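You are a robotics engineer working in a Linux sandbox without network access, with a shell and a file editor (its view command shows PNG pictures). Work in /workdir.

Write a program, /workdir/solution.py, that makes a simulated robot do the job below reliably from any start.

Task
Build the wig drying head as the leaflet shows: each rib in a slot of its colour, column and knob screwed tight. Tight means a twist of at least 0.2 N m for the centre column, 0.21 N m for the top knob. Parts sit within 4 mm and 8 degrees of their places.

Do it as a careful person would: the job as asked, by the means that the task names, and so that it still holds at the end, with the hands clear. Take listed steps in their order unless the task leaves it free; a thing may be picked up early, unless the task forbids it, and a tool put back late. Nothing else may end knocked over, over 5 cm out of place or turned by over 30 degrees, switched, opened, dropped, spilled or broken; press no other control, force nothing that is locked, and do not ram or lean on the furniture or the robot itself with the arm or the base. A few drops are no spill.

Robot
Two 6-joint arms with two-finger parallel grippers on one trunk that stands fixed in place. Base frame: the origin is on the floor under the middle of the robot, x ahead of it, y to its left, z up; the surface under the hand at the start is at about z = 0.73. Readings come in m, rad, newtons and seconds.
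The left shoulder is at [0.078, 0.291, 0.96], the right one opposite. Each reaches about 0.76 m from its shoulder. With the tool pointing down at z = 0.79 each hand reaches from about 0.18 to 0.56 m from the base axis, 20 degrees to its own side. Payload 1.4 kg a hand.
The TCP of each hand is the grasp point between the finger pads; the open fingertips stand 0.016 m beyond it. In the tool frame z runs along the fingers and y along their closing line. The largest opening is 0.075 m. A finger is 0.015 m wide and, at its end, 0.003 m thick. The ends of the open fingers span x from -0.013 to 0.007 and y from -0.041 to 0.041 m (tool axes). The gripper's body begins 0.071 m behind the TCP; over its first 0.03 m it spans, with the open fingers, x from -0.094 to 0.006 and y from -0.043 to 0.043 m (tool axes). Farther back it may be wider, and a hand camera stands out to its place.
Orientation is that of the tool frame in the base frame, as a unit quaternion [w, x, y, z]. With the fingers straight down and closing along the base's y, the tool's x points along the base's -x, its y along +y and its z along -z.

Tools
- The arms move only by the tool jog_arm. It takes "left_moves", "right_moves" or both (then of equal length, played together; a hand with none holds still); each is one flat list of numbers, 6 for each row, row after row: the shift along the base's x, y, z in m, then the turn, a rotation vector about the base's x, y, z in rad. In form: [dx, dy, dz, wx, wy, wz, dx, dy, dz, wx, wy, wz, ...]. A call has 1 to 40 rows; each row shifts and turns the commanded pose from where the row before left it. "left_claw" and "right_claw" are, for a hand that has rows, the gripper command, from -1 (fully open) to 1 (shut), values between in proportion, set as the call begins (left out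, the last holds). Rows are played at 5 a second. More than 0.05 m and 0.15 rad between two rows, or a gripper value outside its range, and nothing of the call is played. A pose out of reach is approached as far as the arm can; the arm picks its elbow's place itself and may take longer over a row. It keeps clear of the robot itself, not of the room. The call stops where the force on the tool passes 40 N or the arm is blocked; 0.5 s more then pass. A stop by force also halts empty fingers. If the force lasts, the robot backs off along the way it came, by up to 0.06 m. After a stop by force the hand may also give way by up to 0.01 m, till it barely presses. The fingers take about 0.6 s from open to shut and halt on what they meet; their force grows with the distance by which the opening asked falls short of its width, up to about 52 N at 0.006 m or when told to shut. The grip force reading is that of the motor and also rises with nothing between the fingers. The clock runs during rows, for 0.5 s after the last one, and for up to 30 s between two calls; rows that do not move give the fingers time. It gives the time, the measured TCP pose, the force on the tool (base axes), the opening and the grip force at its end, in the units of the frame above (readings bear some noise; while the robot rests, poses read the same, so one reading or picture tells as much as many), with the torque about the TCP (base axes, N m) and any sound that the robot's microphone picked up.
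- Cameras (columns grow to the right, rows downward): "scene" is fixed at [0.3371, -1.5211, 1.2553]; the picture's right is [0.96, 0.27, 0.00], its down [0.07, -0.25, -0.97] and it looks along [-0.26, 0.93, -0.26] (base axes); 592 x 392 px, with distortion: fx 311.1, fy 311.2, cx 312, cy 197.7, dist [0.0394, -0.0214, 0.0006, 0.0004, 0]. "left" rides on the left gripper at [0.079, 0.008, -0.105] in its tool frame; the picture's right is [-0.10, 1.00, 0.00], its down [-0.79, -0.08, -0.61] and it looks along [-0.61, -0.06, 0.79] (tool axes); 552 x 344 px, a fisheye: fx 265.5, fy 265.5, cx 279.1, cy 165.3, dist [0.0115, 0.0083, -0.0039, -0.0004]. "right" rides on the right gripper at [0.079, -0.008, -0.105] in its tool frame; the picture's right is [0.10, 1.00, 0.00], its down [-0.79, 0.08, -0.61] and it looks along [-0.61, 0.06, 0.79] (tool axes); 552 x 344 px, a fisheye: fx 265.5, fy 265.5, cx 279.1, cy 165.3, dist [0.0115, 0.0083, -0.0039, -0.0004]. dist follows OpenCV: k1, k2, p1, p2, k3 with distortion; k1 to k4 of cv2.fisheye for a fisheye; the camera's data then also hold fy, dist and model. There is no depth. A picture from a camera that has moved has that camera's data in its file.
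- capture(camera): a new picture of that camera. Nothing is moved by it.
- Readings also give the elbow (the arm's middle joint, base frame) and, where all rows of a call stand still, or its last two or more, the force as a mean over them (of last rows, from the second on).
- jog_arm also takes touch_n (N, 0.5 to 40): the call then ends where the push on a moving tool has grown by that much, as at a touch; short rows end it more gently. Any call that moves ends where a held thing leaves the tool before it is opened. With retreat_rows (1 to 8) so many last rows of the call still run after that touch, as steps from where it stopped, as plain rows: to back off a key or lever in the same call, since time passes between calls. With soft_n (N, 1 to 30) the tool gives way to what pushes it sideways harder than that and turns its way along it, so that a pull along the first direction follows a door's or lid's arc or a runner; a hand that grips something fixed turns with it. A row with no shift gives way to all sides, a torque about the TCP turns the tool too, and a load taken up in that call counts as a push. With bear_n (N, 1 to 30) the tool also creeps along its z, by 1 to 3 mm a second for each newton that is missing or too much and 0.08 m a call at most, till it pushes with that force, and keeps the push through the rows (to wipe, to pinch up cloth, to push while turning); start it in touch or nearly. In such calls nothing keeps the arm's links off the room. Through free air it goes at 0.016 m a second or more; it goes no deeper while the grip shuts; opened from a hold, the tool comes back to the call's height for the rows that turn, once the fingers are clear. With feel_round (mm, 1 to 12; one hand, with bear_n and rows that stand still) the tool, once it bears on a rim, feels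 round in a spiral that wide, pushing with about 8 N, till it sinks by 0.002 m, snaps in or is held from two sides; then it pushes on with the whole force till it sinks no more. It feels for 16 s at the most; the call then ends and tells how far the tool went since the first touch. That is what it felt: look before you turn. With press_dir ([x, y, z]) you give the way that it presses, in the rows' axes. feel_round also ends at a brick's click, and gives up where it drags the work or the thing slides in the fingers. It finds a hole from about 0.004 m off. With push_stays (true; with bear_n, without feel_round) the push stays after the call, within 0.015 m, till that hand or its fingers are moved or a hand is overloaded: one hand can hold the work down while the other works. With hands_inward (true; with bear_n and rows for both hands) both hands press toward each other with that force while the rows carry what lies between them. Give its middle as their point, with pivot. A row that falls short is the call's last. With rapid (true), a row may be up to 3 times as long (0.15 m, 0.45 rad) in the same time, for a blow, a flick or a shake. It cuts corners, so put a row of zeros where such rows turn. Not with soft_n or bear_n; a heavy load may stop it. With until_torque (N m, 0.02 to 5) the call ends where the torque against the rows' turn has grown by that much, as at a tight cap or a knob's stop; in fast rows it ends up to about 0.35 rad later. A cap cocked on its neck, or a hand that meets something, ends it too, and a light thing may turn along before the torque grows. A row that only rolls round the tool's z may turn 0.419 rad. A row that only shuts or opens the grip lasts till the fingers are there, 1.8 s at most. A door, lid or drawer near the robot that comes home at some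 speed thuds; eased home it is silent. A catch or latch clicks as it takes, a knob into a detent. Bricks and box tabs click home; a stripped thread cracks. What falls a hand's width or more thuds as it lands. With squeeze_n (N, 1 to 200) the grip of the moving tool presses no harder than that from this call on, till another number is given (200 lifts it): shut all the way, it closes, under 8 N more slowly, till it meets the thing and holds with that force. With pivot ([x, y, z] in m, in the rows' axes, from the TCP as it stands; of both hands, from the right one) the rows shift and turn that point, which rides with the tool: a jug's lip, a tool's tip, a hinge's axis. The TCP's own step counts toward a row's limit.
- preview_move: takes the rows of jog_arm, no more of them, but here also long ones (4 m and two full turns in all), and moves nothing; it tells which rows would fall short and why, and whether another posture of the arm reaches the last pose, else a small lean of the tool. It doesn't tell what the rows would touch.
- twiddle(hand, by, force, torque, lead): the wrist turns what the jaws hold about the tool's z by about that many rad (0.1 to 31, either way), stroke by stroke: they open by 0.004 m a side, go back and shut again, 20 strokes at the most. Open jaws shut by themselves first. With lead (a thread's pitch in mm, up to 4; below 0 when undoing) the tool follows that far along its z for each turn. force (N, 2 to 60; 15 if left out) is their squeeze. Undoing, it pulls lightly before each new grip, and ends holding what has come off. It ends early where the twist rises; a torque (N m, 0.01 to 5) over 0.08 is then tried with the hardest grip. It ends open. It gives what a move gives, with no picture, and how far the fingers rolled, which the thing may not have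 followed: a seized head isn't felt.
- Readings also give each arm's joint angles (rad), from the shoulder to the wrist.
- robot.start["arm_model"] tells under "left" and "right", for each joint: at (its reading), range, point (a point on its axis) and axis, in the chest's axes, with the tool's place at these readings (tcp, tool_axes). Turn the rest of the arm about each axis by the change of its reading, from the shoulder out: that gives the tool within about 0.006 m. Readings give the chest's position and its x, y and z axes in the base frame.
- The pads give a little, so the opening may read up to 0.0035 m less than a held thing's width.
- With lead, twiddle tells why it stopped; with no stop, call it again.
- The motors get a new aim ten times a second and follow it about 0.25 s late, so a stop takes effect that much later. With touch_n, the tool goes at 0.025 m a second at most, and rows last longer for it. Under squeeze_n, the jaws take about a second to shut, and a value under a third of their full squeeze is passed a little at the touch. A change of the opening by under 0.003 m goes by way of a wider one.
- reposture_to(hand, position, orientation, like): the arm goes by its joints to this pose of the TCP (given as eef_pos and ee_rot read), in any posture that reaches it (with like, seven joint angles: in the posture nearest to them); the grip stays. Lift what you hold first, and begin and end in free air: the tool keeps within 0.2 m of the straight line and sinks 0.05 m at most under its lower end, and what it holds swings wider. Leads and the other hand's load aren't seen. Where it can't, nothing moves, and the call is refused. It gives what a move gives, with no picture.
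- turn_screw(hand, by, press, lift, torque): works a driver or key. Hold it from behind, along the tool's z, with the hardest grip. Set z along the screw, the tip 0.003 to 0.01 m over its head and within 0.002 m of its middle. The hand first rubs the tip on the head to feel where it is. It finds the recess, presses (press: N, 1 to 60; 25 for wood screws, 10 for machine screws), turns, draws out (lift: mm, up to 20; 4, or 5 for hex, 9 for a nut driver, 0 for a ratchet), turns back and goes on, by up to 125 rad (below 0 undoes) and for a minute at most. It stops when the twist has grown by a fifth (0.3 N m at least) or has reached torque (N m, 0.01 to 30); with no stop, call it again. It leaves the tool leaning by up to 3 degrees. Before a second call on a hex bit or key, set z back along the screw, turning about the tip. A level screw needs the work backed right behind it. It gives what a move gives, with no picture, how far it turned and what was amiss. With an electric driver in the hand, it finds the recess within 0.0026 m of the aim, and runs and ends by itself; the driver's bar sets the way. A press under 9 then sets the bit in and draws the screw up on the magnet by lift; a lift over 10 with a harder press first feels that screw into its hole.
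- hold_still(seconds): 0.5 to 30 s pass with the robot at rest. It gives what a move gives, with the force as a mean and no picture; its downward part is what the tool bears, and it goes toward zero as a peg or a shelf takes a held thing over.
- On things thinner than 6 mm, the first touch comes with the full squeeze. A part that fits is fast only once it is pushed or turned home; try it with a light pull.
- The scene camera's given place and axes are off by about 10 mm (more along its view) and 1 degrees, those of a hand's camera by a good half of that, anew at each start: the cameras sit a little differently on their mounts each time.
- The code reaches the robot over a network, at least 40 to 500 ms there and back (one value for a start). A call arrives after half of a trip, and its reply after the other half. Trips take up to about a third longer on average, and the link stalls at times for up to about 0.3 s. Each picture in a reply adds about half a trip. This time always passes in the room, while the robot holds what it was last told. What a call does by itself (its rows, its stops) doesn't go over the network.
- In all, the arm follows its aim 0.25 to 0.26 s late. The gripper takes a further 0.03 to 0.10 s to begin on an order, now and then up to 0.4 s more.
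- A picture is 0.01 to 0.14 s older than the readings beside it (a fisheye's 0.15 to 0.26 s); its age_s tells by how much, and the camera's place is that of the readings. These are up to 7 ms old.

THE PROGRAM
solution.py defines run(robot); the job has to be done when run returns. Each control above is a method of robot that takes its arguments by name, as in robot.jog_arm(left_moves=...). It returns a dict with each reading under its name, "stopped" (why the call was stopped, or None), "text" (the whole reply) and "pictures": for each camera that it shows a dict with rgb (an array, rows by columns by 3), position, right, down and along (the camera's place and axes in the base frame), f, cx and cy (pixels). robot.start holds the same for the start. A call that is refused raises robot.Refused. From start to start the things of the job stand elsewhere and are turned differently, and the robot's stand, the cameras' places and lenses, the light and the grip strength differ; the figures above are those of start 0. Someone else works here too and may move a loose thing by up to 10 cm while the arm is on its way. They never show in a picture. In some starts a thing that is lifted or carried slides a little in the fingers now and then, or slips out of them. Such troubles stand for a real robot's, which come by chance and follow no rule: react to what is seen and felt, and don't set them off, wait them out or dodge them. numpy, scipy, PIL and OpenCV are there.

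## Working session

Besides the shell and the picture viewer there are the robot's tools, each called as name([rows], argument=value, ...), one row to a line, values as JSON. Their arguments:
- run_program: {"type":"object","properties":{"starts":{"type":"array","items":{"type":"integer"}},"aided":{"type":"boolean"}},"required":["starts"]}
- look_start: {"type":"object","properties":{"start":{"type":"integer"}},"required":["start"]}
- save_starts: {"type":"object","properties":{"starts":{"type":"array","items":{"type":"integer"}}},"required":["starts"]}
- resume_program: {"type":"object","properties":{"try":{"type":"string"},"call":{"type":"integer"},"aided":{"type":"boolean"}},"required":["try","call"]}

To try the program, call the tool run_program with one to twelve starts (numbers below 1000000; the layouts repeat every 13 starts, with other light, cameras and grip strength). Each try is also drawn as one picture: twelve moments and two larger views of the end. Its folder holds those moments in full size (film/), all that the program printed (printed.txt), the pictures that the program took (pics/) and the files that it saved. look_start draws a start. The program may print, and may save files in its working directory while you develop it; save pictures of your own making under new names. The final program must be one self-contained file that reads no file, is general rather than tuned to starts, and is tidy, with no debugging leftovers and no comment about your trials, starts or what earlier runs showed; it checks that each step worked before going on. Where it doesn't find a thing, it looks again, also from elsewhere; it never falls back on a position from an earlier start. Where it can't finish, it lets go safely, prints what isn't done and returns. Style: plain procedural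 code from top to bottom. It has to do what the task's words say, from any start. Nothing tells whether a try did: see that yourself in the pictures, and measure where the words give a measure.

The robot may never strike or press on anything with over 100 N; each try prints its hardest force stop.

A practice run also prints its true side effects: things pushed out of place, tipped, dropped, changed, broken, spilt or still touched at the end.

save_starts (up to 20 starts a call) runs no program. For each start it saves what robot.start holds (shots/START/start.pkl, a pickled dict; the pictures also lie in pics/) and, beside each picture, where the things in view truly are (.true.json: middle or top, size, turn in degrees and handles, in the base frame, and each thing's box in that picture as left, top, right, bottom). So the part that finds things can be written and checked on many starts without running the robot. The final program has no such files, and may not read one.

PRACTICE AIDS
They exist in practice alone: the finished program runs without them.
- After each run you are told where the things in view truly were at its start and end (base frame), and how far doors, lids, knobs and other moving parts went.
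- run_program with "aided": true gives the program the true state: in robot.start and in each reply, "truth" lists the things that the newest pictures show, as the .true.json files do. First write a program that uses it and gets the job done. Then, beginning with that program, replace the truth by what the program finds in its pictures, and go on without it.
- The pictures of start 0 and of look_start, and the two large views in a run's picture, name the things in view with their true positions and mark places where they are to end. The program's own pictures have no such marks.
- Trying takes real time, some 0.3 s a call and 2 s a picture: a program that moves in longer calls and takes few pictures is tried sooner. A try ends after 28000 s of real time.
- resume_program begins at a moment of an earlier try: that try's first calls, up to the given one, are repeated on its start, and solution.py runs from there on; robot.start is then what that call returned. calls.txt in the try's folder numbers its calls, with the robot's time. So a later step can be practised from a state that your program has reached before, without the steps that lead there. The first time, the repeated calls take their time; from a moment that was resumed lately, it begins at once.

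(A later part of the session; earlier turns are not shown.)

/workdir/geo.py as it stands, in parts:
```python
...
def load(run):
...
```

```bash
cd /workdir && cat vis1.py && cat geo.py && cat t3.py
```

```text
from lib2 import *
from scipy.spatial import ConvexHull
MM=1e-3
inv=np.linalg.inv
def unit(v): return v/(np.linalg.norm(v,axis=-1,keepdims=True)+1e-12)
def put(T,P): return P@T[:3,:3].T+T[:3,3]
def stand(x,y,z,yaw=0): return frame([x,y,z],rot([0,0,np.radians(yaw)]))
# ---- shapes
def piece(kind,colour,outline,half=0,mute=()):
    o=np.array(outline,float); low=o.min(0)-1
    grid=np.zeros((np.ptp(o,axis=0)*4+9).astype(int)[::-1],np.uint8)
    cv2.fillPoly(grid,[np.round((o-low)*4).astype(np.int32)],1)
    o=o*MM; side=np.roll(o,-1,0)-o; length=np.linalg.norm(side,axis=1); out=unit(side)[:,::-1]*[1,-1]
    E=[]
    for i in range(len(o)):
        if i in mute: continue
        if kind=='round':
            if o[i,0]<=0 or out[i-1,0]*out[i,1]-out[i-1,1]*out[i,0]<.05: continue
            n=int(np.clip(o[i,0]*2500,16,110)); a=np.arange(n)*2*np.pi/n; c,s=np.cos(a),np.sin(a)
            spin=lambda v:np.c_[v[0]*c,v[0]*s,np.full(n,v[1])]
            E.append(np.c_[spin(o[i]),-s,c,0*a,spin(out[i-1]),spin(out[i]),np.tile([length[i-1],length[i]],(n,1))])
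        else:
            lift=lambda v,y=0:np.array([v[0],y,v[1]])
            for s in(-1,1):
                E.append(line(lift(o[i],s*half*MM),lift(o[i]+side[i],s*half*MM),lift(out[i]),[0,s,0],2*half*MM,.01))
            if out[i-1,0]*out[i,1]-out[i-1,1]*out[i,0]>.7:
                E.append(line(lift(o[i],-half*MM),lift(o[i],half*MM),lift(out[i-1]),lift(out[i]),length[i-1],length[i]))
    walls=[(o[i],o[i]+side[i]) for i in range(len(o)) if kind=='round' and out[i,0]>.95 and i not in mute]
    return dict(kind=kind,colour=colour,grid=grid,low=low,half=half*MM,edges=np.vstack(E),walls=walls,reach=np.hypot(np.linalg.norm(o,axis=1).max(),half*MM))
def line(a,b,n1,n2,w1=.01,w2=.01,step=.003):
    a,b=np.array(a,float),np.array(b,float); n=max(1,round(np.linalg.norm(b-a)/step))
    return np.c_[a+(b-a)*((np.arange(n)+.5)/n)[:,None],np.tile(np.r_[unit(b-a),n1,n2,w1,w2],(n,1))]
def marks(colour,lines):
    "lines that always show: (from, to, direction away from the colour)"
    return dict(kind='marks',colour=colour,edges=np.vstack([line(np.multiply(a,MM),np.multiply(b,MM),n,n) for a,b,n in lines]),walls=[])
def hull(points):
    P=np.array(points)*MM
    return dict(kind='hull',planes=ConvexHull(P).equations,reach=np.linalg.norm(P,axis=1).max())
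def inside(p,P):
    if p['kind']=='hull': return (P@p['planes'][:,:3].T+p['planes'][:,3]).max(-1)<0
    a=np.hypot(P[...,0],P[...,1]) if p['kind']=='round' else P[...,0]; h,w=p['grid'].shape
    hit=p['grid'][np.clip((P[...,2]/MM-p['low'][1])*4+.5,0,h-1).astype(int),np.clip((a/MM-p['low'][0])*4+.5,0,w-1).astype(int)]>0
    return hit if p['kind']=='round' else hit&(np.abs(P[...,1])<p['half'])
def hidden(bodies,eye,P):
    out=np.zeros(len(P),bool); d=unit(eye-P); s=np.arange(.002,np.linalg.norm(eye-P,axis=1).max(),.0022)
    for b in bodies:
        Ti=inv(b['T']); Q=put(Ti,P); D=d@Ti[:3,:3].T; far=np.linalg.norm(eye-P,axis=1)-.02
        for p in b.get('shape',()):
            if p['kind']=='marks': continue
            t=-(Q*D).sum(1); near=~out&(np.linalg.norm(Q+np.maximum(t,0)[:,None]*D,axis=1)<p['reach'])
            if not near.any(): continue
            ss=s[(s>t[near].min()-p['reach'])&(s<t[near].max()+p['reach'])]
            if len(ss): out[near]=(inside(p,Q[near,None]+ss[:,None]*D[near,None])&(ss<far[near,None])).any(1)
    return out
# ---- pictures
CHROMA={'teal':(-.85,.2,.4),'purple':(.22,.68,.24),'pink':(.62,.53,.24),'yellow':(.1,-.7,.3),'wood':(.18,-.19,.12),'white':(-.05,.15,.13)}
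GAMMA=1.0
def view_of(pic,white=None):
    u,_,v=np.linalg.svd(np.array([pic['right'],pic['down'],pic['along']]).T)
    img=cv2.GaussianBlur((pic['rgb'].astype(np.float32)/255)**GAMMA,(0,0),.6)
    return dict(img=img,rgb=pic['rgb'],told=frame(pic['position'],u@v),f=np.array([pic['f'],pic['fy']]),c=np.array([pic['cx'],pic['cy']]),k=pic['dist'],white=white)
def bend(view,a):
    k=view['k']; t=a*a; return 1+t*(k[0]+t*(k[1]+t*(k[2]+t*k[3])))
def project(view,P):
    T=view['camera']['T']; X=(P-T[:3,3])@T[:3,:3]
    r=np.hypot(X[...,0],X[...,1])+1e-12; a=np.arctan2(r,X[...,2])
    return X[...,:2]*(a*bend(view,a)/r)[...,None]*view['f']+view['c']
def rays(view,uv):
    m=(np.asarray(uv,float)-view['c'])/view['f']; d=np.linalg.norm(m,axis=-1)+1e-12; a=d
    for _ in range(6): a=d/bend(view,a)
    return np.concatenate([m*(np.sin(a)/d)[...,None],np.cos(a)[...,None]],-1)@view['camera']['T'][:3,:3].T
def on_level(view,uv,z):
    eye=view['camera']['T'][:3,3]; d=rays(view,uv)
    return eye+d*((z-eye[2])/np.minimum(d[...,2],-1e-3))[...,None]
def sample(img,uv):
    m=uv.reshape(len(uv),-1,2).astype(np.float32)
    return cv2.remap(img,m[...,0],m[...,1],cv2.INTER_LINEAR,borderMode=cv2.BORDER_REPLICATE).reshape(uv.shape[:-1]+img.shape[2:])
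def likeness(view,colour):
    if colour not in view:
        c=np.log((view['img']**(1/GAMMA)+.01)/view['white']); u,w,light=c[...,0]-c[...,1],c[...,2]-c[...,1],np.exp(c.mean(2))
        if colour=='any': m=np.ones_like(u)
        elif colour=='black': m=np.clip((.75-light)/.25,0,1)*np.exp(-((u+.07)**2+(w-.19)**2)**2/.3**4)
        else:
            a,b,s=CHROMA[colour]; m=np.exp(-((u-a)**2+(w-b)**2)**2/(1.5*s)**4)*np.clip((light-(.42 if colour=='white' else .08))/.12,0,1)
        view[colour]=m.astype(np.float32)
    return view[colour]
def outline(view,body,bodies):
    "the edge points of a body that the view shows"
    eye=view['camera']['T'][:3,3]; e=put(inv(body['T']),eye); out=[]
    for p in body['shape']:
        if 'edges' not in p: continue
        E=[p['edges']]
        for a,b in p['walls']:
            for s in(-1,1):
                t=np.arctan2(e[1],e[0])+s*np.arccos(min(1,a[0]/np.hypot(*e[:2]))); n=np.array([np.cos(t),np.sin(t),0])
                E.append(line(n*a[0]+[0,0,a[1]],n*b[0]+[0,0,b[1]],n,n))
        E=np.vstack(E); P=E[:,:3]; v=unit(e-P); dist=np.linalg.norm(e-P,axis=1)
        face=np.c_[(E[:,6:9]*v).sum(1),(E[:,9:12]*v).sum(1)]; plain=(E[:,6:9]==E[:,9:12]).all(1)
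        px=np.where(face>0,face*E[:,12:14]/dist[:,None]*view['f'][0],99).min(1)
        crease=(face>0).all(1)&~plain
        weight=np.where(plain,1,np.where(crease,.5*(px>3),np.where(px>2.5,1,.4)*(face>0).any(1)))
        keep=weight>0; R=body['T'][:3,:3]
        P,t,o=P[keep],E[keep,3:6],unit(E[keep,6:9]+E[keep,9:12]); Pw=put(body['T'],P)
        uv=project(view,Pw); along=(project(view,Pw+t@R.T*MM)-uv); n=unit(along)[:,::-1]*[1,-1]
        n*=np.sign(((project(view,Pw+o@R.T*MM)-uv)*n).sum(1))[:,None]
        h,w=view['img'].shape[:2]
        ok=(uv>3).all(1)&(uv<[w-4,h-4]).all(1)&(np.linalg.norm((uv-view['c'])/view['f'],axis=1)<1.1)&(np.linalg.norm(along,axis=1)*dist[keep]>.25*MM*view['f'][0])
        if ok.any(): ok[ok]=~hidden(bodies,eye,(Pw+o@R.T*.0006)[ok])
        if ok.any(): out.append(dict(P=P[ok],n=n[ok],weight=weight[keep][ok],colour=p['colour'],body=body,view=view))
    return out
def contrast(a,b):
    c=np.linalg.norm(a-b,axis=-1)/((a+b).mean(-1)+.1**GAMMA)
    return c*c/(c*c+.012*GAMMA**2)
def best_shift(sets,reach):
    g=np.arange(-reach,reach+.1,1.5); S=np.stack(np.meshgrid(g,g),-1).reshape(-1,2); score=0
    for s in sets:
        v=s['view']; k=slice(None,None,1+len(s['P'])//90); uv=project(v,put(s['body']['T'],s['P'][k]))+S[:,None]; n=s['n'][k]*2
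        m=likeness(v,s['colour']); mi=sample(m,uv-n); 
        both=contrast(sample(v['img'],uv-n),sample(v['img'],uv+n))*(mi if s['colour']!='any' else .5)*(1-.5*sample(m,uv+n)*(s['colour']!='any'))
        score=score+both@s['weight'][k]*k.step
    return S[np.argmax(score*(1-.15*(S**2).sum(1)/reach**2))]
def match(s,reach):
    v=s['view']; uv=project(v,put(s['body']['T'],s['P'])); n=s['n']; t=n[:,::-1]*[.7,-.7]
    g=np.arange(-reach-1.5,reach+1.6,.5); at=uv[:,None]+g[:,None]*n[:,None]
    I=sum(sample(v['img'],at+k*t[:,None]) for k in(-1,0,1))/3
    step=np.linalg.norm(I[:,4:]-I[:,:-4],axis=-1); g=g[3:-3]
    peak=(step[:,1:-1]>=step[:,:-2])&(step[:,1:-1]>step[:,2:])
    good=peak*contrast(I[:,5:-1],I[:,1:-5])*(.1+.9*sample(likeness(v,s['colour']),at[:,3:-3]-1.8*n[:,None]))
    k=np.argmax(good*np.exp(-.5*(g/reach)**2),1); i=np.arange(len(k)); a,b,c=step[i,k],step[i,k+1],step[i,k+2]
    s['hit']=uv+(g[k]+.25*(a-c)/np.minimum(a-2*b+c,-1e-6)*peak[i,k])[:,None]*n; s['good']=good[i,k]
def body(T,shape=(),shift=0,turn=0,parent=None):
    "shift (mm) and turn (degrees): how unsure the pose is, in the body's own axes"
    return dict(T=T,shape=shape,parent=parent,guess=T if parent is None else inv(parent['T'])@T,
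                doubt=np.r_[np.ones(3)*shift*MM,np.radians(np.ones(3)*turn)]+1e-6)
def solve(sets,bodies,spread):
    at={id(b):6*i for i,b in enumerate(bodies)}; N=6*len(bodies); H=np.zeros((N,N)); g=np.zeros(N)
    count={}
    for s in sets: key=id(s['view']),id(s['body']); count[key]=count.get(key,0)+s['weight'].sum()
    for s in sets:
        v=s['view']; P=put(s['body']['T'],s['P']); uv=project(v,P); r=((uv-s['hit'])*s['n']).sum(1); s['miss']=r
        G=((project(v,P[:,None]+np.eye(3)*1e-5)-uv[:,None])*s['n'][:,None]).sum(2)/1e-5; J=np.zeros((len(P),N))
        for b,sign in((s['body'],1),(v['camera'],-1)): J[:,at[id(b)]:at[id(b)]+6]=sign*np.c_[G,np.cross(P-b['T'][:3,3],G)]
        w=s['weight']*s['good']/(1+(r/spread)**2)**2/spread**2/(1+count[id(v),id(s['body'])]/60)
        H+=J.T@(J*w[:,None]); g+=J.T@(w*r)
    for b in bodies:
        i=at[id(b)]; up=b['parent']; A=b['guess'] if up is None else up['T']@b['guess']
        J=np.zeros((6,N)); J[:,i:i+6]=np.eye(6)
        if up is not None:
            j=at[id(up)]; J[:,j:j+6]=-np.eye(6); J[:3,j+3:j+6]=-np.cross(np.eye(3),A[:3,3]-up['T'][:3,3]).T
        S=np.kron(np.eye(2),A[:3,:3].T)/b['doubt'][:,None]; J=S@J
        H+=J.T@J; g+=J.T@S@gap(A,b['T'])
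    C=inv(H)
    for b in bodies: i=at[id(b)]; b['T']=nudge(b['T'],-(C@g)[i:i+6]); b['sd']=np.sqrt(np.diag(C)[i:i+6])
def fit(views,things,others=(),search=24,reaches=(6,4,2.5,2)):
    bodies=[v['camera'] for v in views]+list(things); scene=bodies+list(others)
    find=lambda:[s for v in views for b in things for s in outline(v,b,scene)]
    sets=find()
    if search and sets:
        for v in views:
            for held in(False,True):
                group=[s for s in sets if s['view'] is v and (s['body']['parent'] is not None)==held]
                if not group: continue
                d=best_shift(group,search)
                for s in group: s['hit']=project(v,put(s['body']['T'],s['P']))+d; s['good']=1
        for spread in(40,6,3): solve(sets,bodies,spread)
    for i,reach in enumerate(reaches):
        if i in(0,2) and(search or i): sets=find()
        for s in sets: match(s,reach)
        for _ in range(2): solve(sets,bodies,max(.6,reach*.4-.3))
    for b in things:
        own=[s for s in sets if s['body'] is b]; b['seen']=sum(s['weight'].sum() for s in own)
        b['support']=sum((s['weight']*s['good']*(np.abs(s['miss'])<1)).sum() for s in own)/max(b['seen'],1)
    return sets
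def draw(view,sets,sc=2,box=None,name=None):
    im=cv2.resize(view['rgb'][:,:,::-1],None,fx=sc,fy=sc,interpolation=cv2.INTER_CUBIC)
    for s in sets:
        if s['view'] is not view: continue
        uv=project(view,put(s['body']['T'],s['P'])); ok=(s['good']>.3)&(np.abs(s['miss'])<1) if 'miss' in s else np.ones(len(uv),bool)
        for u,o in zip(uv,ok): cv2.circle(im,tuple(((u+.5)*sc*16-8).astype(int)),int(7*sc**.7),(0,255,0) if o else (0,0,255),-1,cv2.LINE_AA,4)
    im=im[::-1,::-1].copy()
    if box is not None: im=im[int(box[1]*sc):int((box[1]+box[3])*sc),int(box[0]*sc):int((box[0]+box[2])*sc)]
    if name: cv2.imwrite(name,im)
    return im
def tile(ims,cols,name='v/a.png'):
    h=max(i.shape[0] for i in ims); w=max(i.shape[1] for i in ims); c=np.zeros(((len(ims)+cols-1)//cols*h,cols*w,3),np.uint8)
    for k,i in enumerate(ims): c[k//cols*h:k//cols*h+i.shape[0],k%cols*w:k%cols*w+i.shape[1]]=i
    cv2.imwrite(name,c)
def table_colour(view):
    h,w=view['img'].shape[:2]; uv=np.stack(np.meshgrid(np.arange(60,w-60,3),np.arange(5,h//2,3)),-1).reshape(-1,2)
    c=view['img'][uv[:,1],uv[:,0]]**(1/GAMMA)+.01; l=np.log(c); ch=np.c_[l[:,0]-l[:,1],l[:,2]-l[:,1]]
    ok=(c.mean(1)>.3)&(ch[:,0]-ch[:,1]>.15)&(ch[:,0]-ch[:,1]<.9)
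    return np.median(c[ok],0)
from vis1 import *
G=dict(fr=72,fh=9,fr2=56,fh2=13,pa=4.5,pb=7,ph=98,sr=4,dr=80,dr0=74,dw=2,dh=18,dbr=16.5,dhr=8.6,slr=16,slhr=8.6,
 hr=71,hh=12,hbr=18,s0=36,s1=62,sw=2.8,c0=38,c1=62,cw0=4,cw1=9,cr=34,ch=7.6,cr2=26,chr=4.4,colr=12.5,colh=104,csr=4,kr=15)
def shapes(g):
    S={}
    S['iron foot']=[piece('round','black',[(0,0),(g['fr'],0),(g['fr'],g['fh']),(g['fr2'],g['fh2']),(0,g['fh2'])],mute=(3,)),
        piece('flat','any',[(-g['pa'],13),(g['pa'],13),(g['pa'],g['ph']),(-g['pa'],g['ph'])],g['pb'],mute=(0,)),
        piece('round','any',[(0,98),(g['sr'],98),(g['sr'],110.5),(2.6,112),(0,112)],mute=(2,))]
    S['drip dish']=[piece('round','teal',[(g['dhr'],0),(g['dr0'],0),(g['dr'],18),(g['dr']-g['dw'],18),(g['dr0']-2,3),(g['dbr'],3),(g['dbr'],g['dh']),(g['dhr'],g['dh'])],mute=(0,3,5))]
    S['neck sleeve']=[piece('round','white',[(g['slhr'],0),(g['slr'],0),(g['slr'],40),(g['slhr'],40)],mute=(0,))]
    hub=[piece('round','white',[(0,0),(g['hr'],0),(g['hr'],g['hh']),(g['hbr'],g['hh']),(g['hbr'],26),(0,26)],mute=(3,))]
    for k,c in enumerate(['yellow','purple','pink','purple']*2):
        R=rot([0,0,k*np.pi/4]); z=g['hh']
        hub.append(marks(c,[l for s in(-1,1) for l in((R@[g['c0'],s*g['cw1'],z],R@[g['c1'],s*g['cw1'],z],R@[0,s,0]),(R@[g['c0'],s*g['cw0'],z],R@[g['c0'],s*g['cw1'],z],R@[-1,0,0]),(R@[g['c1'],s*g['cw0'],z],R@[g['c1'],s*g['cw1'],z],R@[1,0,0]))]))
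    S['slotted hub']=hub
    S['centre column']=[piece('round','black',[(0,0),(g['colr'],0),(g['colr'],g['colh']),(0,g['colh'])]),piece('round','any',[(0,104),(g['csr'],104),(g['csr'],120.5),(2.6,122),(0,122)],mute=(2,))]
    S['crown ring']=[piece('round','white',[(g['chr'],7),(31,7),(31,0),(g['cr'],0),(g['cr'],g['ch']),(g['cr2'],13),(g['chr'],13)],mute=(0,2))]
    S['top knob']=[piece('round','teal',[(0,0),(g['kr'],0),(g['kr'],18),(0,18)])]
    return S
MOUNT={h:frame([.079,.008*s,-.105],np.linalg.svd(M)[0]@np.linalg.svd(M)[2]) for h,s in(('left',1),('right',-1)) for M in[np.array([[-.1*s,1,0],[-.79,-.08*s,-.61],[-.61,-.06*s,.79]]).T]}
def load(run):
    L=pickle.load(open('runs/%s/log.pkl'%run,'rb')); V={}
    for i,(t,r) in enumerate(L):
        if len(r.get('pictures',{}))==1:
            (h,p),=r['pictures'].items()
            if h=='scene': continue
            v=view_of(p); v.update(hand=h,tag=t,state=r.get('state'),truth=r.get('truth'),camera=body(v['told'],(),8,2.5),i=i); V[i]=v
    for h in HANDS:
        c=[table_colour(v) for v in V.values() if v['hand']==h]
        for v in V.values():
            if v['hand']==h: v['white']=np.nanmedian(c,0)
    return L,V
def truth_body(t,S,shift=0):
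    return body(stand(*t['centre'][:2],t['foot_top_z'][0],t['yaw']),S[t['name']],[shift,shift,0],[0,0,shift])
from geo import *
from scipy.optimize import least_squares
np.set_printoptions(precision=1,suppress=True,linewidth=200)
# outer chains (x, y beyond the pad, z) for the +y and -y finger, inner chain (x,z) on the pad plane
X0=np.r_[[6,29,-46],[6,8,0],[7,2.5,16],[6,25,-45],[6,8,-8],[7,2.5,16],[-6,16],[-28,-6],[-45,-32],[-4,16],[-16,-10],[-29,-34]].astype(float)
def shape(x,w):
    h=w*500; Ls=[]
    for s,o,i in((1,x[:9].reshape(3,3),x[18:24].reshape(3,2)),(-1,x[9:18].reshape(3,3),x[24:30].reshape(3,2))):
        o=o*[1,s,1]+[0,s*h,0]; i=np.c_[i[:,0],np.full(3,s*h),i[:,1]]
        Ls+=[(o[0],o[1],[0,s,0],14),(o[1],o[2],[0,s,0],7),(o[2],[7,s*h,16],[0,0,1],1)]
        if w>.028: Ls+=[(i[0],i[1],[0,-s,0],8),(i[1],i[2],[0,-s,0],8),([7,s*h,16],i[0],[0,-s,0],3)]
    E=np.vstack([np.c_[np.array(a)+np.subtract(b,a)*((np.arange(k)+.5)/k)[:,None],np.tile(np.r_[unit(np.subtract(b,a)),n,n,10,10],(k,1))] for a,b,n,k in Ls]); E[:,:3]*=MM
    return [dict(kind='marks',colour='black',edges=E,walls=[])]
groups=[]
for run in('004_start0','009_start1','009_start2','009_start3'):
    L,V=load(run)
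    for h in HANDS:
        vs=[v for v in V.values() if v['hand']==h and v['tag'] in('f','cal')]
        for v in vs: v['w']=v['state'][h+'_opening']; v['camera']=body(MOUNT[h],(),5,.6)
        groups.append((run,h,vs))
x=X0.copy(); D=np.zeros((len(groups),6))
for k,(run,h,vs) in enumerate(groups):
    e=[]
    for v in vs:
        if v['w']>.07: b=body(np.eye(4),shape(x,v['w'])); fit([v],[b],search=21,reaches=(6,4,3)); e.append(gap(MOUNT[h],v['camera']['T']))
    D[k]=np.median(e,0); print(run,h,np.array(e)[:,:3].ravel()*1e3)
for reach in(4,3,2,2):
    items=[]
    for k,(run,h,vs) in enumerate(groups):
        for v in vs:
            v['camera']['T']=nudge(MOUNT[h],D[k]); b=body(np.eye(4),shape(x,v['w']))
            s,=outline(v,b,[]); match(s,reach); E=b['shape'][0]['edges'][:,:3]; s['idx']=[np.argmin(np.linalg.norm(E-p,axis=1)) for p in s['P']]; items.append((k,h,s))
    def res(z):
        x=z[:30]; D=z[30:].reshape(-1,6)*MM; out=[]; sh={}
        for k,h,s in items:
            v=s['view']; v['camera']['T']=nudge(MOUNT[h],D[k]); w=round(v['w'],4)
            if w not in sh: sh[w]=shape(x,w)[0]['edges'][:,:3]
            s['P']=sh[w][s['idx']]; s['miss']=((project(v,s['P'])-s['hit'])*s['n']).sum(1); out.append(s['miss']*s['good'])
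        return np.concatenate(out+[(x-X0)/np.r_[[4,4,1,4,4,4,.5,2,.5]*2,[4,.5,4,4,4,1]*2]*.5,(D/np.r_[[.005]*3,[.01]*3]).ravel()*.5])
    r=least_squares(res,np.r_[x,D.ravel()/MM],loss='cauchy',f_scale=.5,max_nfev=8); x=r.x[:30]; D=r.x[30:].reshape(-1,6)*MM; res(r.x)
    print(x,np.median(np.abs(r.fun)))
for k,g in enumerate(groups): print(g[:2],D[k,:3]*1e3,np.degrees(D[k,3:]))
tile([draw(items[i][2]['view'],[items[i][2]],3,(70,50,400,180)) for i in(5,7,17,20)],1)
```

View /workdir/start0/pics/000_scene.png

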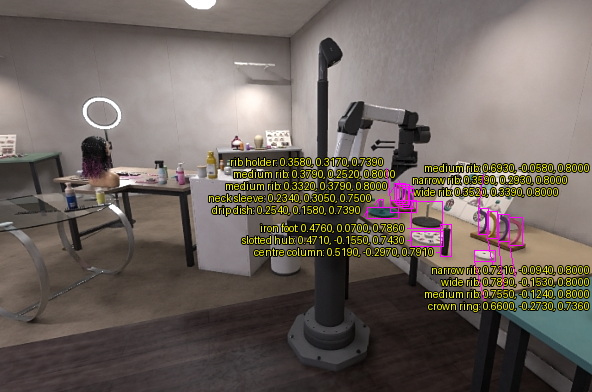

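View /workdir/start0/pics/000_left.png

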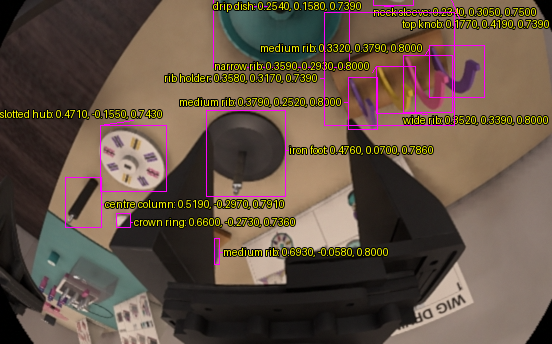

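View /workdir/start0/pics/000_right.png

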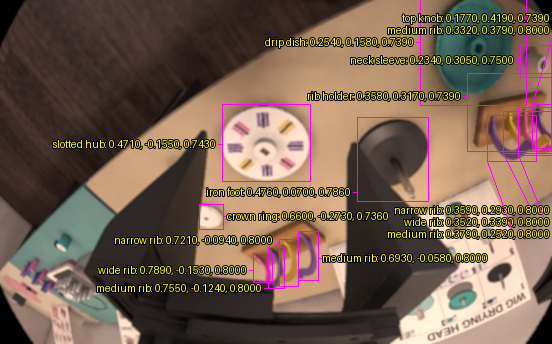

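```bash
cd /workdir && ls runs runs/008_start0 runs/003_start0/pics | head -120; python -c "
import pickle,json
L=pickle.load(open('runs/008_start0/log.pkl','rb'))
for i,(t,r) in enumerate(L[:14]):
    print(i,t,[x['name'] for x in r.get('truth',[])][:5], [ (x['centre']) for x in r.get('truth',[]) if 'rib' in x['name']][:3])
print(json.dumps(L[5][1]['truth'][:3]))
print(L[5][1]['text'])
"; cat runs/008_start0/*.txt | tail -60
```

```text
runs:
002_start0
003_start0
004_start0
005_start0
006_start0
007_start0
008_start0
009_start1
009_start2
009_start3

runs/008_start0:
calls.txt
film
film.png
log.pkl
pics
printed.txt
solution.py
0 start ['iron foot', 'drip dish', 'neck sleeve', 'slotted hub', 'narrow rib'] [[0.359, 0.293, 0.8], [0.332, 0.379, 0.8], [0.352, 0.339, 0.8]]
1  ['iron foot', 'drip dish', 'neck sleeve', 'slotted hub', 'narrow rib'] [[0.359, 0.293, 0.8], [0.332, 0.379, 0.8], [0.352, 0.339, 0.8]]
2 pre ['iron foot', 'drip dish', 'neck sleeve', 'slotted hub', 'narrow rib'] [[0.359, 0.293, 0.8], [0.332, 0.379, 0.8], [0.352, 0.339, 0.8]]
3  ['iron foot', 'drip dish', 'neck sleeve', 'slotted hub', 'narrow rib'] [[0.359, 0.293, 0.8], [0.332, 0.379, 0.8], [0.352, 0.339, 0.8]]
4 settle ['iron foot', 'drip dish', 'neck sleeve', 'slotted hub', 'narrow rib'] [[0.359, 0.293, 0.8], [0.332, 0.379, 0.8], [0.352, 0.339, 0.8]]
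5 settle ['iron foot', 'drip dish', 'neck sleeve', 'slotted hub', 'narrow rib'] [[0.359, 0.293, 0.8], [0.332, 0.379, 0.8], [0.352, 0.339, 0.8]]
6 grip ['iron foot', 'drip dish', 'neck sleeve', 'slotted hub', 'narrow rib'] [[0.359, 0.293, 0.8], [0.332, 0.379, 0.8], [0.352, 0.339, 0.8]]
7 held ['iron foot', 'drip dish', 'neck sleeve', 'slotted hub', 'narrow rib'] [[0.359, 0.293, 0.8], [0.332, 0.379, 0.8], [0.352, 0.339, 0.8]]
8  ['iron foot', 'drip dish', 'neck sleeve', 'slotted hub', 'narrow rib'] [[0.358, 0.293, 0.8], [0.332, 0.379, 0.8], [0.352, 0.339, 0.8]]
9 ribin ['iron foot', 'drip dish', 'neck sleeve', 'slotted hub', 'narrow rib'] [[0.358, 0.293, 0.8], [0.332, 0.379, 0.8], [0.352, 0.339, 0.8]]
10  ['iron foot', 'drip dish', 'neck sleeve', 'slotted hub', 'narrow rib'] [[0.358, 0.293, 0.8], [0.332, 0.379, 0.8], [0.352, 0.339, 0.8]]
11 ribin ['iron foot', 'drip dish', 'neck sleeve', 'slotted hub', 'narrow rib'] [[0.358, 0.293, 0.8], [0.332, 0.379, 0.8], [0.352, 0.339, 0.8]]
12  ['iron foot', 'drip dish', 'neck sleeve', 'slotted hub', 'narrow rib'] [[0.358, 0.293, 0.8], [0.332, 0.379, 0.8], [0.352, 0.339, 0.8]]
13 ribside ['iron foot', 'drip dish', 'neck sleeve', 'slotted hub', 'narrow rib'] [[0.358, 0.293, 0.8], [0.332, 0.379, 0.8], [0.352, 0.339, 0.8]]
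[{"name": "iron foot", "centre": [0.476, 0.07, 0.786], "size": [0.144, 0.144, 0.112], "yaw": -19.0, "tilt": 0, "foot_top_z": [0.73, 0.842]}, {"name": "drip dish", "centre": [0.254, 0.158, 0.739], "size": [0.16, 0.156, 0.018], "yaw": -55.0, "tilt": 0, "foot_top_z": [0.73, 0.748]}, {"name": "neck sleeve", "centre": [0.234, 0.305, 0.75], "size": [0.032, 0.032, 0.04], "yaw": -81.0, "tilt": 0, "foot_top_z": [0.73, 0.77]}]
clock: 4.6
left_eef_pos: [0.3811, 0.2531, 0.8384]
left_ee_rot: [0.0, -0.175, 0.985, -0.001]
left_ft_force: [-0.9, -0.4, 1.7]
left_torque: [0.05, 0.02, 0.01]
left_opening: 0.03
left_finger_force: 0.1
left_joint angles: [0.087, 0.473, 0.0, 1.819, 0.852, 1.569, 0.438]
left_elbow: [0.2013, 0.2883, 1.1958]
right_eef_pos: [0.3056, -0.1418, 0.9995]
right_ee_rot: [0.008, 0.0, 1.0, 0.002]
right_ft_force: [0.4, 0.4, 0.7]
right_torque: [0.0, 0.04, 0.04]
right_opening: 0.075
right_finger_force: 0.1
right_joint angles: [0.503, 0.209, 0.0, 1.513, 1.403, 1.576, 0.503]
right_elbow: [0.1274, -0.2655, 1.2171]
left joints allow a turn about the tool's z of: [2.618, -1.571]
chest position: [0.0, 0.0001, 0.9599]
chest axes: [[1.0, 0.0, 0.0], [0.0, 1.0, 0.0], [0.0, 0.0, 1.0]]
72  right t 101.2 p [ 0.4726 -0.1584  0.9217] d [ 1.6 -3.4  1.7] [-0.1 -0.4 -0.7] F [-0.8, -0.3, -1.0] T [-0.03, -0.04, -0.07] op 0.075 0.1 
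73 snap pre right
74  right t 103.0 p [ 0.4791 -0.1542  0.7731] d [8.1 0.8 7.1] [-0.1 -0.6 -0.4] F [0.2, -0.7, 1.5] T [-0.04, 0.08, -0.04] op 0.075 0.0 
75 settle right t 103.9 p [ 0.4709 -0.1557  0.7601] d [7.2 0.  5.9] [-0.1 -0.7 -0.7] F [-3.5, -1.0, 1.6] T [0.03, 0.03, -0.03] op 0.075 0.0 
76 grip right t 107.3 p [ 0.4708 -0.1548  0.7594] d [7.1 0.9 5.2] [-0.  -0.6 -0.2] F [-1.5, -1.3, 2.9] T [0.07, -0.04, -0.05] op 0.0357 30.0 
77 snap held right
78  right t 109.3 p [ 0.4652 -0.156   0.9001] d [  1.5  -0.3 -14.1] [-0.9  2.  -0.1] F [3.6, 1.1, -2.8] T [0.01, -0.05, -0.04] op 0.0357 30.4 
79  left t 110.2 p [0.1785 0.4266 1.032 ] d [-121.5  176.6   32. ] [ 0.2  5.7 74.3] F [0.6, 2.3, 1.3] T [0.04, -0.01, 0.03] op 0.075 0.0 
80  right t 111.9 p [ 0.3337 -0.1218  0.9935] d [ 3.7 -1.8 -6.5] [-0.7  0.7 -0.7] F [3.3, 2.7, 1.5] T [0.0, -0.05, -0.01] op 0.0352 28.0 
81  right t 114.6 p [ 0.3612 -0.0514  0.9946] d [ 1.2 -1.4 -5.4] [-1.4  1.  -1. ] F [-0.3, 0.0, 0.5] T [-0.14, 0.02, -0.09] op 0.0352 28.5 
82  left t 118.0 p [0.2287 0.2237 1.0534] d [-122.3  176.1   32.7] [ 1.5 49.6 55.9] F [-0.8, 0.3, 0.4] T [0.02, 0.04, 0.05] op 0.075 0.1 
83 snap hubU left
84  left t 120.0 p [0.1978 0.1948 1.0626] d [-120.9  173.5   27.9] [-19.1  32.4  63.7] F [0.9, 0.9, -3.1] T [-0.07, -0.03, -0.08] op 0.075 0.1 
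85 snap hubU left
86  left t 122.7 p [0.1758 0.4201 1.0304] d [-124.2  170.1   30.4] [-0.5  6.5 73.4] F [-1.6, -1.5, -2.2] T [-0.09, 0.04, -0.05] op 0.075 0.0 
87  right t 125.8 p [ 0.3305 -0.1413  0.9973] d [ 0.5 -1.3 -2.7] [0.1 0.6 0.6] F [-5.2, -4.2, -5.3] T [0.05, -0.07, 0.05] op 0.0352 28.1 
88  right t 127.5 p [ 0.4698 -0.1556  0.9201] d [-1.2 -0.6  0.1] [-0.4  0.4 -0.2] F [-7.6, -2.2, -3.8] T [0.01, -0.1, -0.06] op 0.0352 28.0 
89  right t 129.0 p [ 0.4755 -0.1538  0.7671] d [4.5 1.2 3.1] [-0.4  0.  -0.1] F [-1.8, 0.2, -0.2] T [-0.03, 0.05, -0.02] op 0.0352 27.9 
90 grip right t 130.1 p [ 0.4757 -0.154   0.7663] d [4.7 1.  2.3] [-0.1 -0.  -0. ] F [-0.7, 0.3, 0.6] T [-0.04, -0.04, -0.02] op 0.0752 0.0 
91  right t 131.8 p [ 0.4723 -0.1551  0.9119] d [  1.3  -0.1 -12.1] [-0.6  1.5 -0. ] F [-0.8, 0.1, -2.1] T [-0.02, -0.07, -0.01] op 0.0752 0.1 
92  right t 133.3 p [ 0.5234 -0.2963  0.9556] d [4.4 0.7 5.6] [-0.2 -1.   0.7] F [-7.9, 0.0, -1.1] T [0.03, -0.07, 0.01] op 0.0752 0.0 
93 snap pre right
94  right t 135.0 p [ 0.5235 -0.2978  0.8335] d [ 4.5 -0.8  7.5] [-0.2 -0.6  0.3] F [1.1, 0.5, 1.9] T [-0.01, 0.11, -0.01] op 0.0752 0.1 
95 settle right t 135.9 p [ 0.5193 -0.297   0.8208] d [ 4.3 -0.7  7. ] [-0.4 -0.6  0.4] F [0.9, 0.0, 1.7] T [0.0, 0.05, 0.07] op 0.0752 0.1 
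96 grip right t 139.8 p [ 0.5185 -0.296   0.8169] d [3.5 0.3 3.1] [-0.1 -0.3  0.2] F [-2.6, -0.5, 1.2] T [0.02, -0.01, -0.02] op 0.024 29.9 
97 snap held right
98  right t 141.6 p [ 0.5154 -0.2961  0.9326] d [  0.4   0.2 -11.2] [-0.1  1.7  0.3] F [-1.0, 0.3, -2.7] T [0.04, -0.1, 0.02] op 0.024 29.9 
99  left t 142.5 p [0.1762 0.4213 1.0311] d [-123.8  171.3   31.1] [-0.4  6.1 73.7] F [-1.0, -1.7, -2.0] T [-0.02, -0.02, -0.03] op 0.075 0.0 
100  right t 144.6 p [ 0.3345 -0.1211  0.9953] d [ 4.5 -1.1 -4.7] [-0.2  0.6 -0.3] F [4.8, 3.4, 2.7] T [0.04, -0.01, 0.05] op 0.024 29.6 
101  right t 147.3 p [ 0.3611 -0.0496  0.9981] d [ 1.1  0.4 -1.9] [-1.   0.6 -0.4] F [-2.6, 0.4, 0.0] T [-0.05, 0.03, -0.07] op 0.024 30.7 
102  left t 150.6 p [0.2395 0.2795 1.0378] d [-121.5  174.8   32.6] [ 1.7 49.4 55.6] F [-0.1, 0.3, 0.5] T [0.04, 0.01, 0.01] op 0.075 0.1 
103 snap colU left
104  left t 152.7 p [0.2052 0.2513 1.0505] d [-123.5  172.9   31.4] [-19.3  32.7  63.7] F [0.0, 2.2, -0.6] T [-0.01, 0.01, -0.05] op 0.075 0.0 
105 snap colU left
106  left t 155.2 p [0.1765 0.4204 1.0305] d [-123.5  170.4   30.5] [-0.4  6.4 73. ] F [-1.8, -2.0, -3.1] T [-0.07, -0.02, -0.06] op 0.075 0.0 
107  right t 158.3 p [ 0.3313 -0.1412  0.9988] d [ 1.3 -1.2 -1.2] [0.2 0.3 0.5] F [-2.8, -2.1, -4.1] T [0.05, -0.05, 0.06] op 0.024 30.0 
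108  right t 160.2 p [ 0.4571 -0.3295  0.9492] d [-2.9  0.5 -0.8] [-0.4  0.7 -0.2] F [-4.4, 0.7, -1.8] T [0.0, 0.04, -0.07] op 0.024 29.4 
109  right t 161.7 p [ 0.4642 -0.3309  0.8296] d [ 4.2 -0.9  5.6] [-0.6 -0.3 -0.2] F [-1.3, -0.4, 1.3] T [-0.01, 0.07, 0.05] op 0.024 29.9 
110 grip right t 163.0 p [ 0.4645 -0.3312  0.8296] d [ 4.5 -1.2  5.6] [-0.6 -0.4  0. ] F [-0.9, -0.7, 0.4] T [-0.05, 0.02, -0.05] op 0.0748 0.0 
111  right t 164.5 p [ 0.4605 -0.3305  0.944 ] d [  0.5  -0.5 -10. ] [-0.4  1.6  0.1] F [2.6, -0.7, -1.0] T [-0.03, -0.06, 0.04] op 0.0748 0.1 
112  right t 166.4 p [ 0.6517 -0.2759  0.9519] d [-3.3 -2.9  4.9] [-0.5  0.4 -0.2] F [-10.5, -0.4, -2.9] T [-0.04, 0.01, 0.05] op 0.0748 0.1 
113 snap pre right
114  right t 168.4 p [ 0.661  -0.2749  0.7626] d [ 6.  -1.9  9.6] [-0.4 -0.4 -0. ] F [-4.1, -0.2, 2.9] T [-0.01, 0.09, -0.02] op 0.0748 0.1 
115 settle right t 169.3 p [ 0.6574 -0.2732  0.7505] d [ 7.8 -1.9 11.5] [-0.5 -0.5  0.2] F [4.0, -0.9, 2.8] T [-0.12, 0.09, 0.0] op 0.0748 0.0 
116 settle right t 170.5 p [ 0.657  -0.2736  0.7497] d [ 9.6 -2.5 13.9] [-0.6 -1.2  0.2] F [-5.9, -0.8, 5.2] T [-0.21, -0.03, -0.05] op 0.0747 0.0 
117 grip right t 172.6 p [ 0.6573 -0.2741  0.7501] d [ 9.9 -3.  14.3] [-0.6 -1.3  0.1] F [0.6, 0.3, 3.2] T [-0.08, 0.06, 0.07] op 0.0664 30.5 
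118 snap held right
119  right t 174.6 p [ 0.6485 -0.274   0.9199] d [  1.1  -2.9 -15.9] [-0.7  2.1 -0.1] F [-3.8, 0.1, -2.9] T [-0.02, -0.08, 0.0] op 0.0664 31.1 
120  left t 175.5 p [0.1768 0.4213 1.0313] d [-123.2  171.3   31.3] [-0.3  6.3 73.3] F [-1.3, -0.9, -2.1] T [0.0, 0.0, -0.07] op 0.075 0.0 
121  right t 177.9 p [ 0.3362 -0.1184  0.998 ] d [ 6.2  1.6 -2. ] [-0.1  0.3  0.2] F [-0.3, 0.0, -0.8] T [0.07, -0.07, 0.08] op 0.0664 30.5 
122  right t 180.7 p [ 0.3625 -0.0497  1.0021] d [2.5 0.3 2.1] [-0.9  0.1 -0.2] F [-1.0, -0.5, 1.7] T [-0.05, 0.07, -0.08] op 0.0664 30.5 
123  left t 184.2 p [0.2262 0.2123 1.0552] d [-123.1  174.2   31.9] [ 1.5 49.7 55.7] F [-0.1, 1.1, 2.5] T [0.01, 0.13, 0.03] op 0.075 0.1 
124 snap crownU left
125  left t 186.1 p [0.1947 0.1845 1.0662] d [-122.3  172.7   29. ] [-19.4  32.   63.4] F [-0.9, 1.5, -3.2] T [-0.03, -0.04, -0.08] op 0.075 0.0 
126 snap crownU left
127  left t 188.7 p [0.1754 0.4188 1.0321] d [-124.6  168.8   32.1] [-0.6  6.2 73.5] F [-0.3, -1.2, -0.5] T [-0.05, 0.0, -0.05] op 0.075 0.1 
128  right t 191.8 p [ 0.3308 -0.1405  0.9994] d [ 0.8 -0.5 -0.6] [0.2 0.4 0.3] F [-3.8, -4.0, -3.3] T [0.06, -0.03, 0.06] op 0.0664 31.2 
129  right t 195.5 p [ 0.36   -0.0597  1.0033] d [ 0.  -9.7  3.3] [-10.5   7.8  -5.9] F [0.2, 1.3, 2.2] T [-0.03, 0.04, -0.06] op 0.0664 31.2  right hand out of reach, approached as far as the arm can: row 15 (row 15: joint 4 at its end (1 is at the shoulder); short by 0.006 m and 0.122 rad)
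130  left t 198.8 p [0.2223 0.2151 1.0623] d [-123.6  176.    33.8] [ 1.2 49.5 55.7] F [-0.5, 0.7, 1.6] T [0.06, 0.09, 0.07] op 0.075 0.1 
131 snap crownU leftls: cannot access 'runs/003_start0/pics': No such file or directory
```

```bash
cd /workdir && cat mont.py crop.py; cat solution.py | tail -50; ls v
```

```text
import sys,pickle,cv2,numpy as np
# mont.py run scale cols tags...
L=pickle.load(open(sys.argv[1]+'/log.pkl','rb')); sc=float(sys.argv[2]); cols=int(sys.argv[3]); tags=sys.argv[4:]
ims=[]
for k,(t,r) in enumerate(L):
    if (t in tags or str(k) in tags or tags==['all']) and r.get('pictures'):
        for c,p in r['pictures'].items():
            im=p['rgb'][:,:,::-1]
            if c!='scene': im=im[::-1,::-1]
            im=cv2.resize(im,None,fx=sc,fy=sc,interpolation=cv2.INTER_CUBIC)
            cv2.putText(im,f'{k} {t} {c}',(5,18),0,0.6,(0,255,255),2); ims.append(im)
h=max(i.shape[0] for i in ims); w=max(i.shape[1] for i in ims)
rows=(len(ims)+cols-1)//cols
c=np.zeros((rows*h,cols*w,3),np.uint8)
for k,i in enumerate(ims):
    c[(k//cols)*h:(k//cols)*h+i.shape[0],(k%cols)*w:(k%cols)*w+i.shape[1]]=i
cv2.imwrite('v/a.png',c)
import sys,pickle,cv2,numpy as np
# crop.py run  idx:x0,y0,w,h:scale ...   (coords in the 180deg-rotated picture)
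L=pickle.load(open(sys.argv[1]+'/log.pkl','rb'))
ims=[]
for a in sys.argv[2:]:
    k,b,sc=a.split(':'); x,y,w,h=map(int,b.split(',')); sc=float(sc)
    (c,p),=L[int(k)][1]['pictures'].items()
    im=p['rgb'][:,:,::-1]
    if c!='scene': im=im[::-1,::-1]
    ims.append(cv2.resize(im[y:y+h,x:x+w],None,fx=sc,fy=sc,interpolation=cv2.INTER_CUBIC))
H=max(i.shape[0] for i in ims)
cv2.imwrite('v/a.png',np.hstack([np.pad(i,((0,H-i.shape[0]),(0,4),(0,0))) for i in ims]))
    for h,w in width.items(): kw[h+'_claw']=float(np.clip(1-w/.0375,-1,1))
    for i in range(0,n,40):
        r=W['robot'].jog_arm(**{h+'_moves':[float(x) for x in v[i:i+40].ravel()] for h,v in rows.items()},**kw)
        for h,v in rows.items():
            for d in v[i:i+40]: W['cmd'][h]=nudge(W['cmd'][h],d)
        note(r,tag,rows)
        for h in rows:
            if r['stopped'] or h+' hand out of reach' in r['text']: W['cmd'][h]=reading(h); ok=False
        if not ok: break
    return ok
def go(ways,width={},tag='',step=.048,still=0,**kw):
    return play({h:rows_along(W['cmd'][h],w if isinstance(w,list) else [w],step)+[np.zeros(6)]*still for h,w in ways.items()},width,tag,**kw)
def preview(hand,way):
    rows=rows_along(W['cmd'][hand],way,9,3)
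    return W['robot'].preview_move(**{hand+'_moves':[float(x) for x in np.ravel(rows)]})
def snap(h,tag=''):
    r=dict(W['robot'].capture(camera=h)); r['state']={k:v for k,v in W['reply'].items() if k not in('pictures','text','truth')}; r['state']['cmd']=dict(W['cmd'])
    LOG.append((tag,r)); return r
CAM={'left':np.array([0.079,0.008,-0.105]),'right':np.array([0.079,-0.008,-0.105])}
def look_pose(h,target,yaw,pitch,dist,up=20):
    T=tool([0,0,0],yaw,pitch); a=np.radians(37.7-up)
    T[:3,3]=np.array(target)-T[:3,:3]@(np.array([-np.sin(a),0,np.cos(a)])*dist+CAM[h]); return T
def true(name,r=None):
    return [t for t in (r or W['robot'].start)['truth'] if t['name']==name]
def run(robot):
    begin(robot)
    try: body(robot)
    finally: dump()
def body(robot):
    P={n:np.array(true(n)[0]['centre']) for n in ('iron foot','drip dish','slotted hub','centre column','crown ring')}
    foot,dish,hub,col,crown=P.values(); foot[2]=0.76
    print(preview('left',[tool([0.18,0.42,0.75],60,0)]))
    def safe(h,t,yaw,pitch,dist,up,zmin):
        while True:
            T=look_pose(h,t,yaw,pitch,dist,up)
            if T[2,3]>=zmin: break
            dist+=0.005
        print(h,yaw,pitch,'dist',round(dist,3),'ik',ik(h,T)[1]); return T
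    Lp=[safe('left',foot,y,p,0.2,u,0.9) for y,p,u in((-30,10,20),(-30,35,25),(-70,15,20),(-95,30,25),(0,20,20))]+[safe('left',dish,y,p,0.2,u,0.89) for y,p,u in((-60,0,20),(-100,10,20))]
    Rp=[safe('right',hub,y,p,0.2,u,0.9) for y,p,u in((20,10,20),(20,35,25),(60,15,20),(-20,10,20),(100,15,22))]+[safe('right',crown,0,30,0.22,22,0.9),safe('right',hub,30,0,0.22,18,0.9)]
    for i,(a,b) in enumerate(zip(Lp,Rp)):
        w={3:0.03,4:0.0}.get(i,0.075)
        go({'left':a,'right':b},{'left':w,'right':w},'look',still=1); snap('left','cal'); snap('right','cal')
    # repeatability of settling patterns, watched by the right camera
    h='right'; T=Rp[-1]; J=fk(h,joints(h))[1]; D=np.array([5,13,12,9,7,7])*1e-3
    def dither(amps): return list(np.diff([np.zeros(6)]+[J@(D*a*np.array([1,1,-1,1,1,1])) for a in amps]+[np.zeros(6)],axis=0))
    for name,pat in(('none',[]),('fast',[2.5,-2.2,1.9,-1.6,1.35,-1.15,1,-.85]),('slow',[2,2,-1.6,-1.6,1.3,1.3,-1.1,-1.1,.9,.9]),('uni',[-3.5,-3.5,-1.5])):
        for s in(1,-1):
            away=J@(D*4*s*np.array([1,1,1,-1,1,1]))
            play({h:[away,0*away,-away]+(dither(pat) if pat else [])},tag='rep_'+name); snap(h,'rep_'+name)
a.png
b.png
c.png
```

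```bash
cd /workdir && python - <<'E'
import pickle
L=pickle.load(open('runs/003_start0/log.pkl','rb'))
print([(i,t,list(r['pictures'])) for i,(t,r) in enumerate(L) if r.get('pictures')])
L=pickle.load(open('runs/002_start0/log.pkl','rb'))
print([(i,t,list(r['pictures'])) for i,(t,r) in enumerate(L) if r.get('pictures')])
E
python mont.py runs/003_start0 1 3 all
```

```text
[(0, 'start', ['scene', 'right', 'left']), (3, 'leafA', ['left']), (6, 'leafB', ['left']), (9, 'leafC', ['left']), (12, 'leafD', ['left']), (17, 'postA', ['left']), (20, 'postB', ['left']), (23, 'postC', ['left']), (28, 'ribA', ['left']), (31, 'ribB', ['left']), (34, 'ribC', ['left']), (37, 'dishA', ['left']), (42, 'sleeveA', ['left']), (47, 'knobA', ['left']), (52, 'park', ['left']), (55, 'hubA', ['right']), (58, 'hubB', ['right']), (61, 'hubC', ['right']), (66, 'colA', ['right']), (69, 'colB', ['right']), (74, 'crownA', ['right']), (79, 'rib2A', ['right']), (84, 'postD', ['right']), (89, 'side', ['right'])]
[(0, 'start', ['scene', 'right', 'left']), (4, 'cap', ['left']), (7, 'cap', ['left']), (9, 'cap', ['left']), (11, 'cap', ['right']), (12, 'cap', ['scene'])]
```

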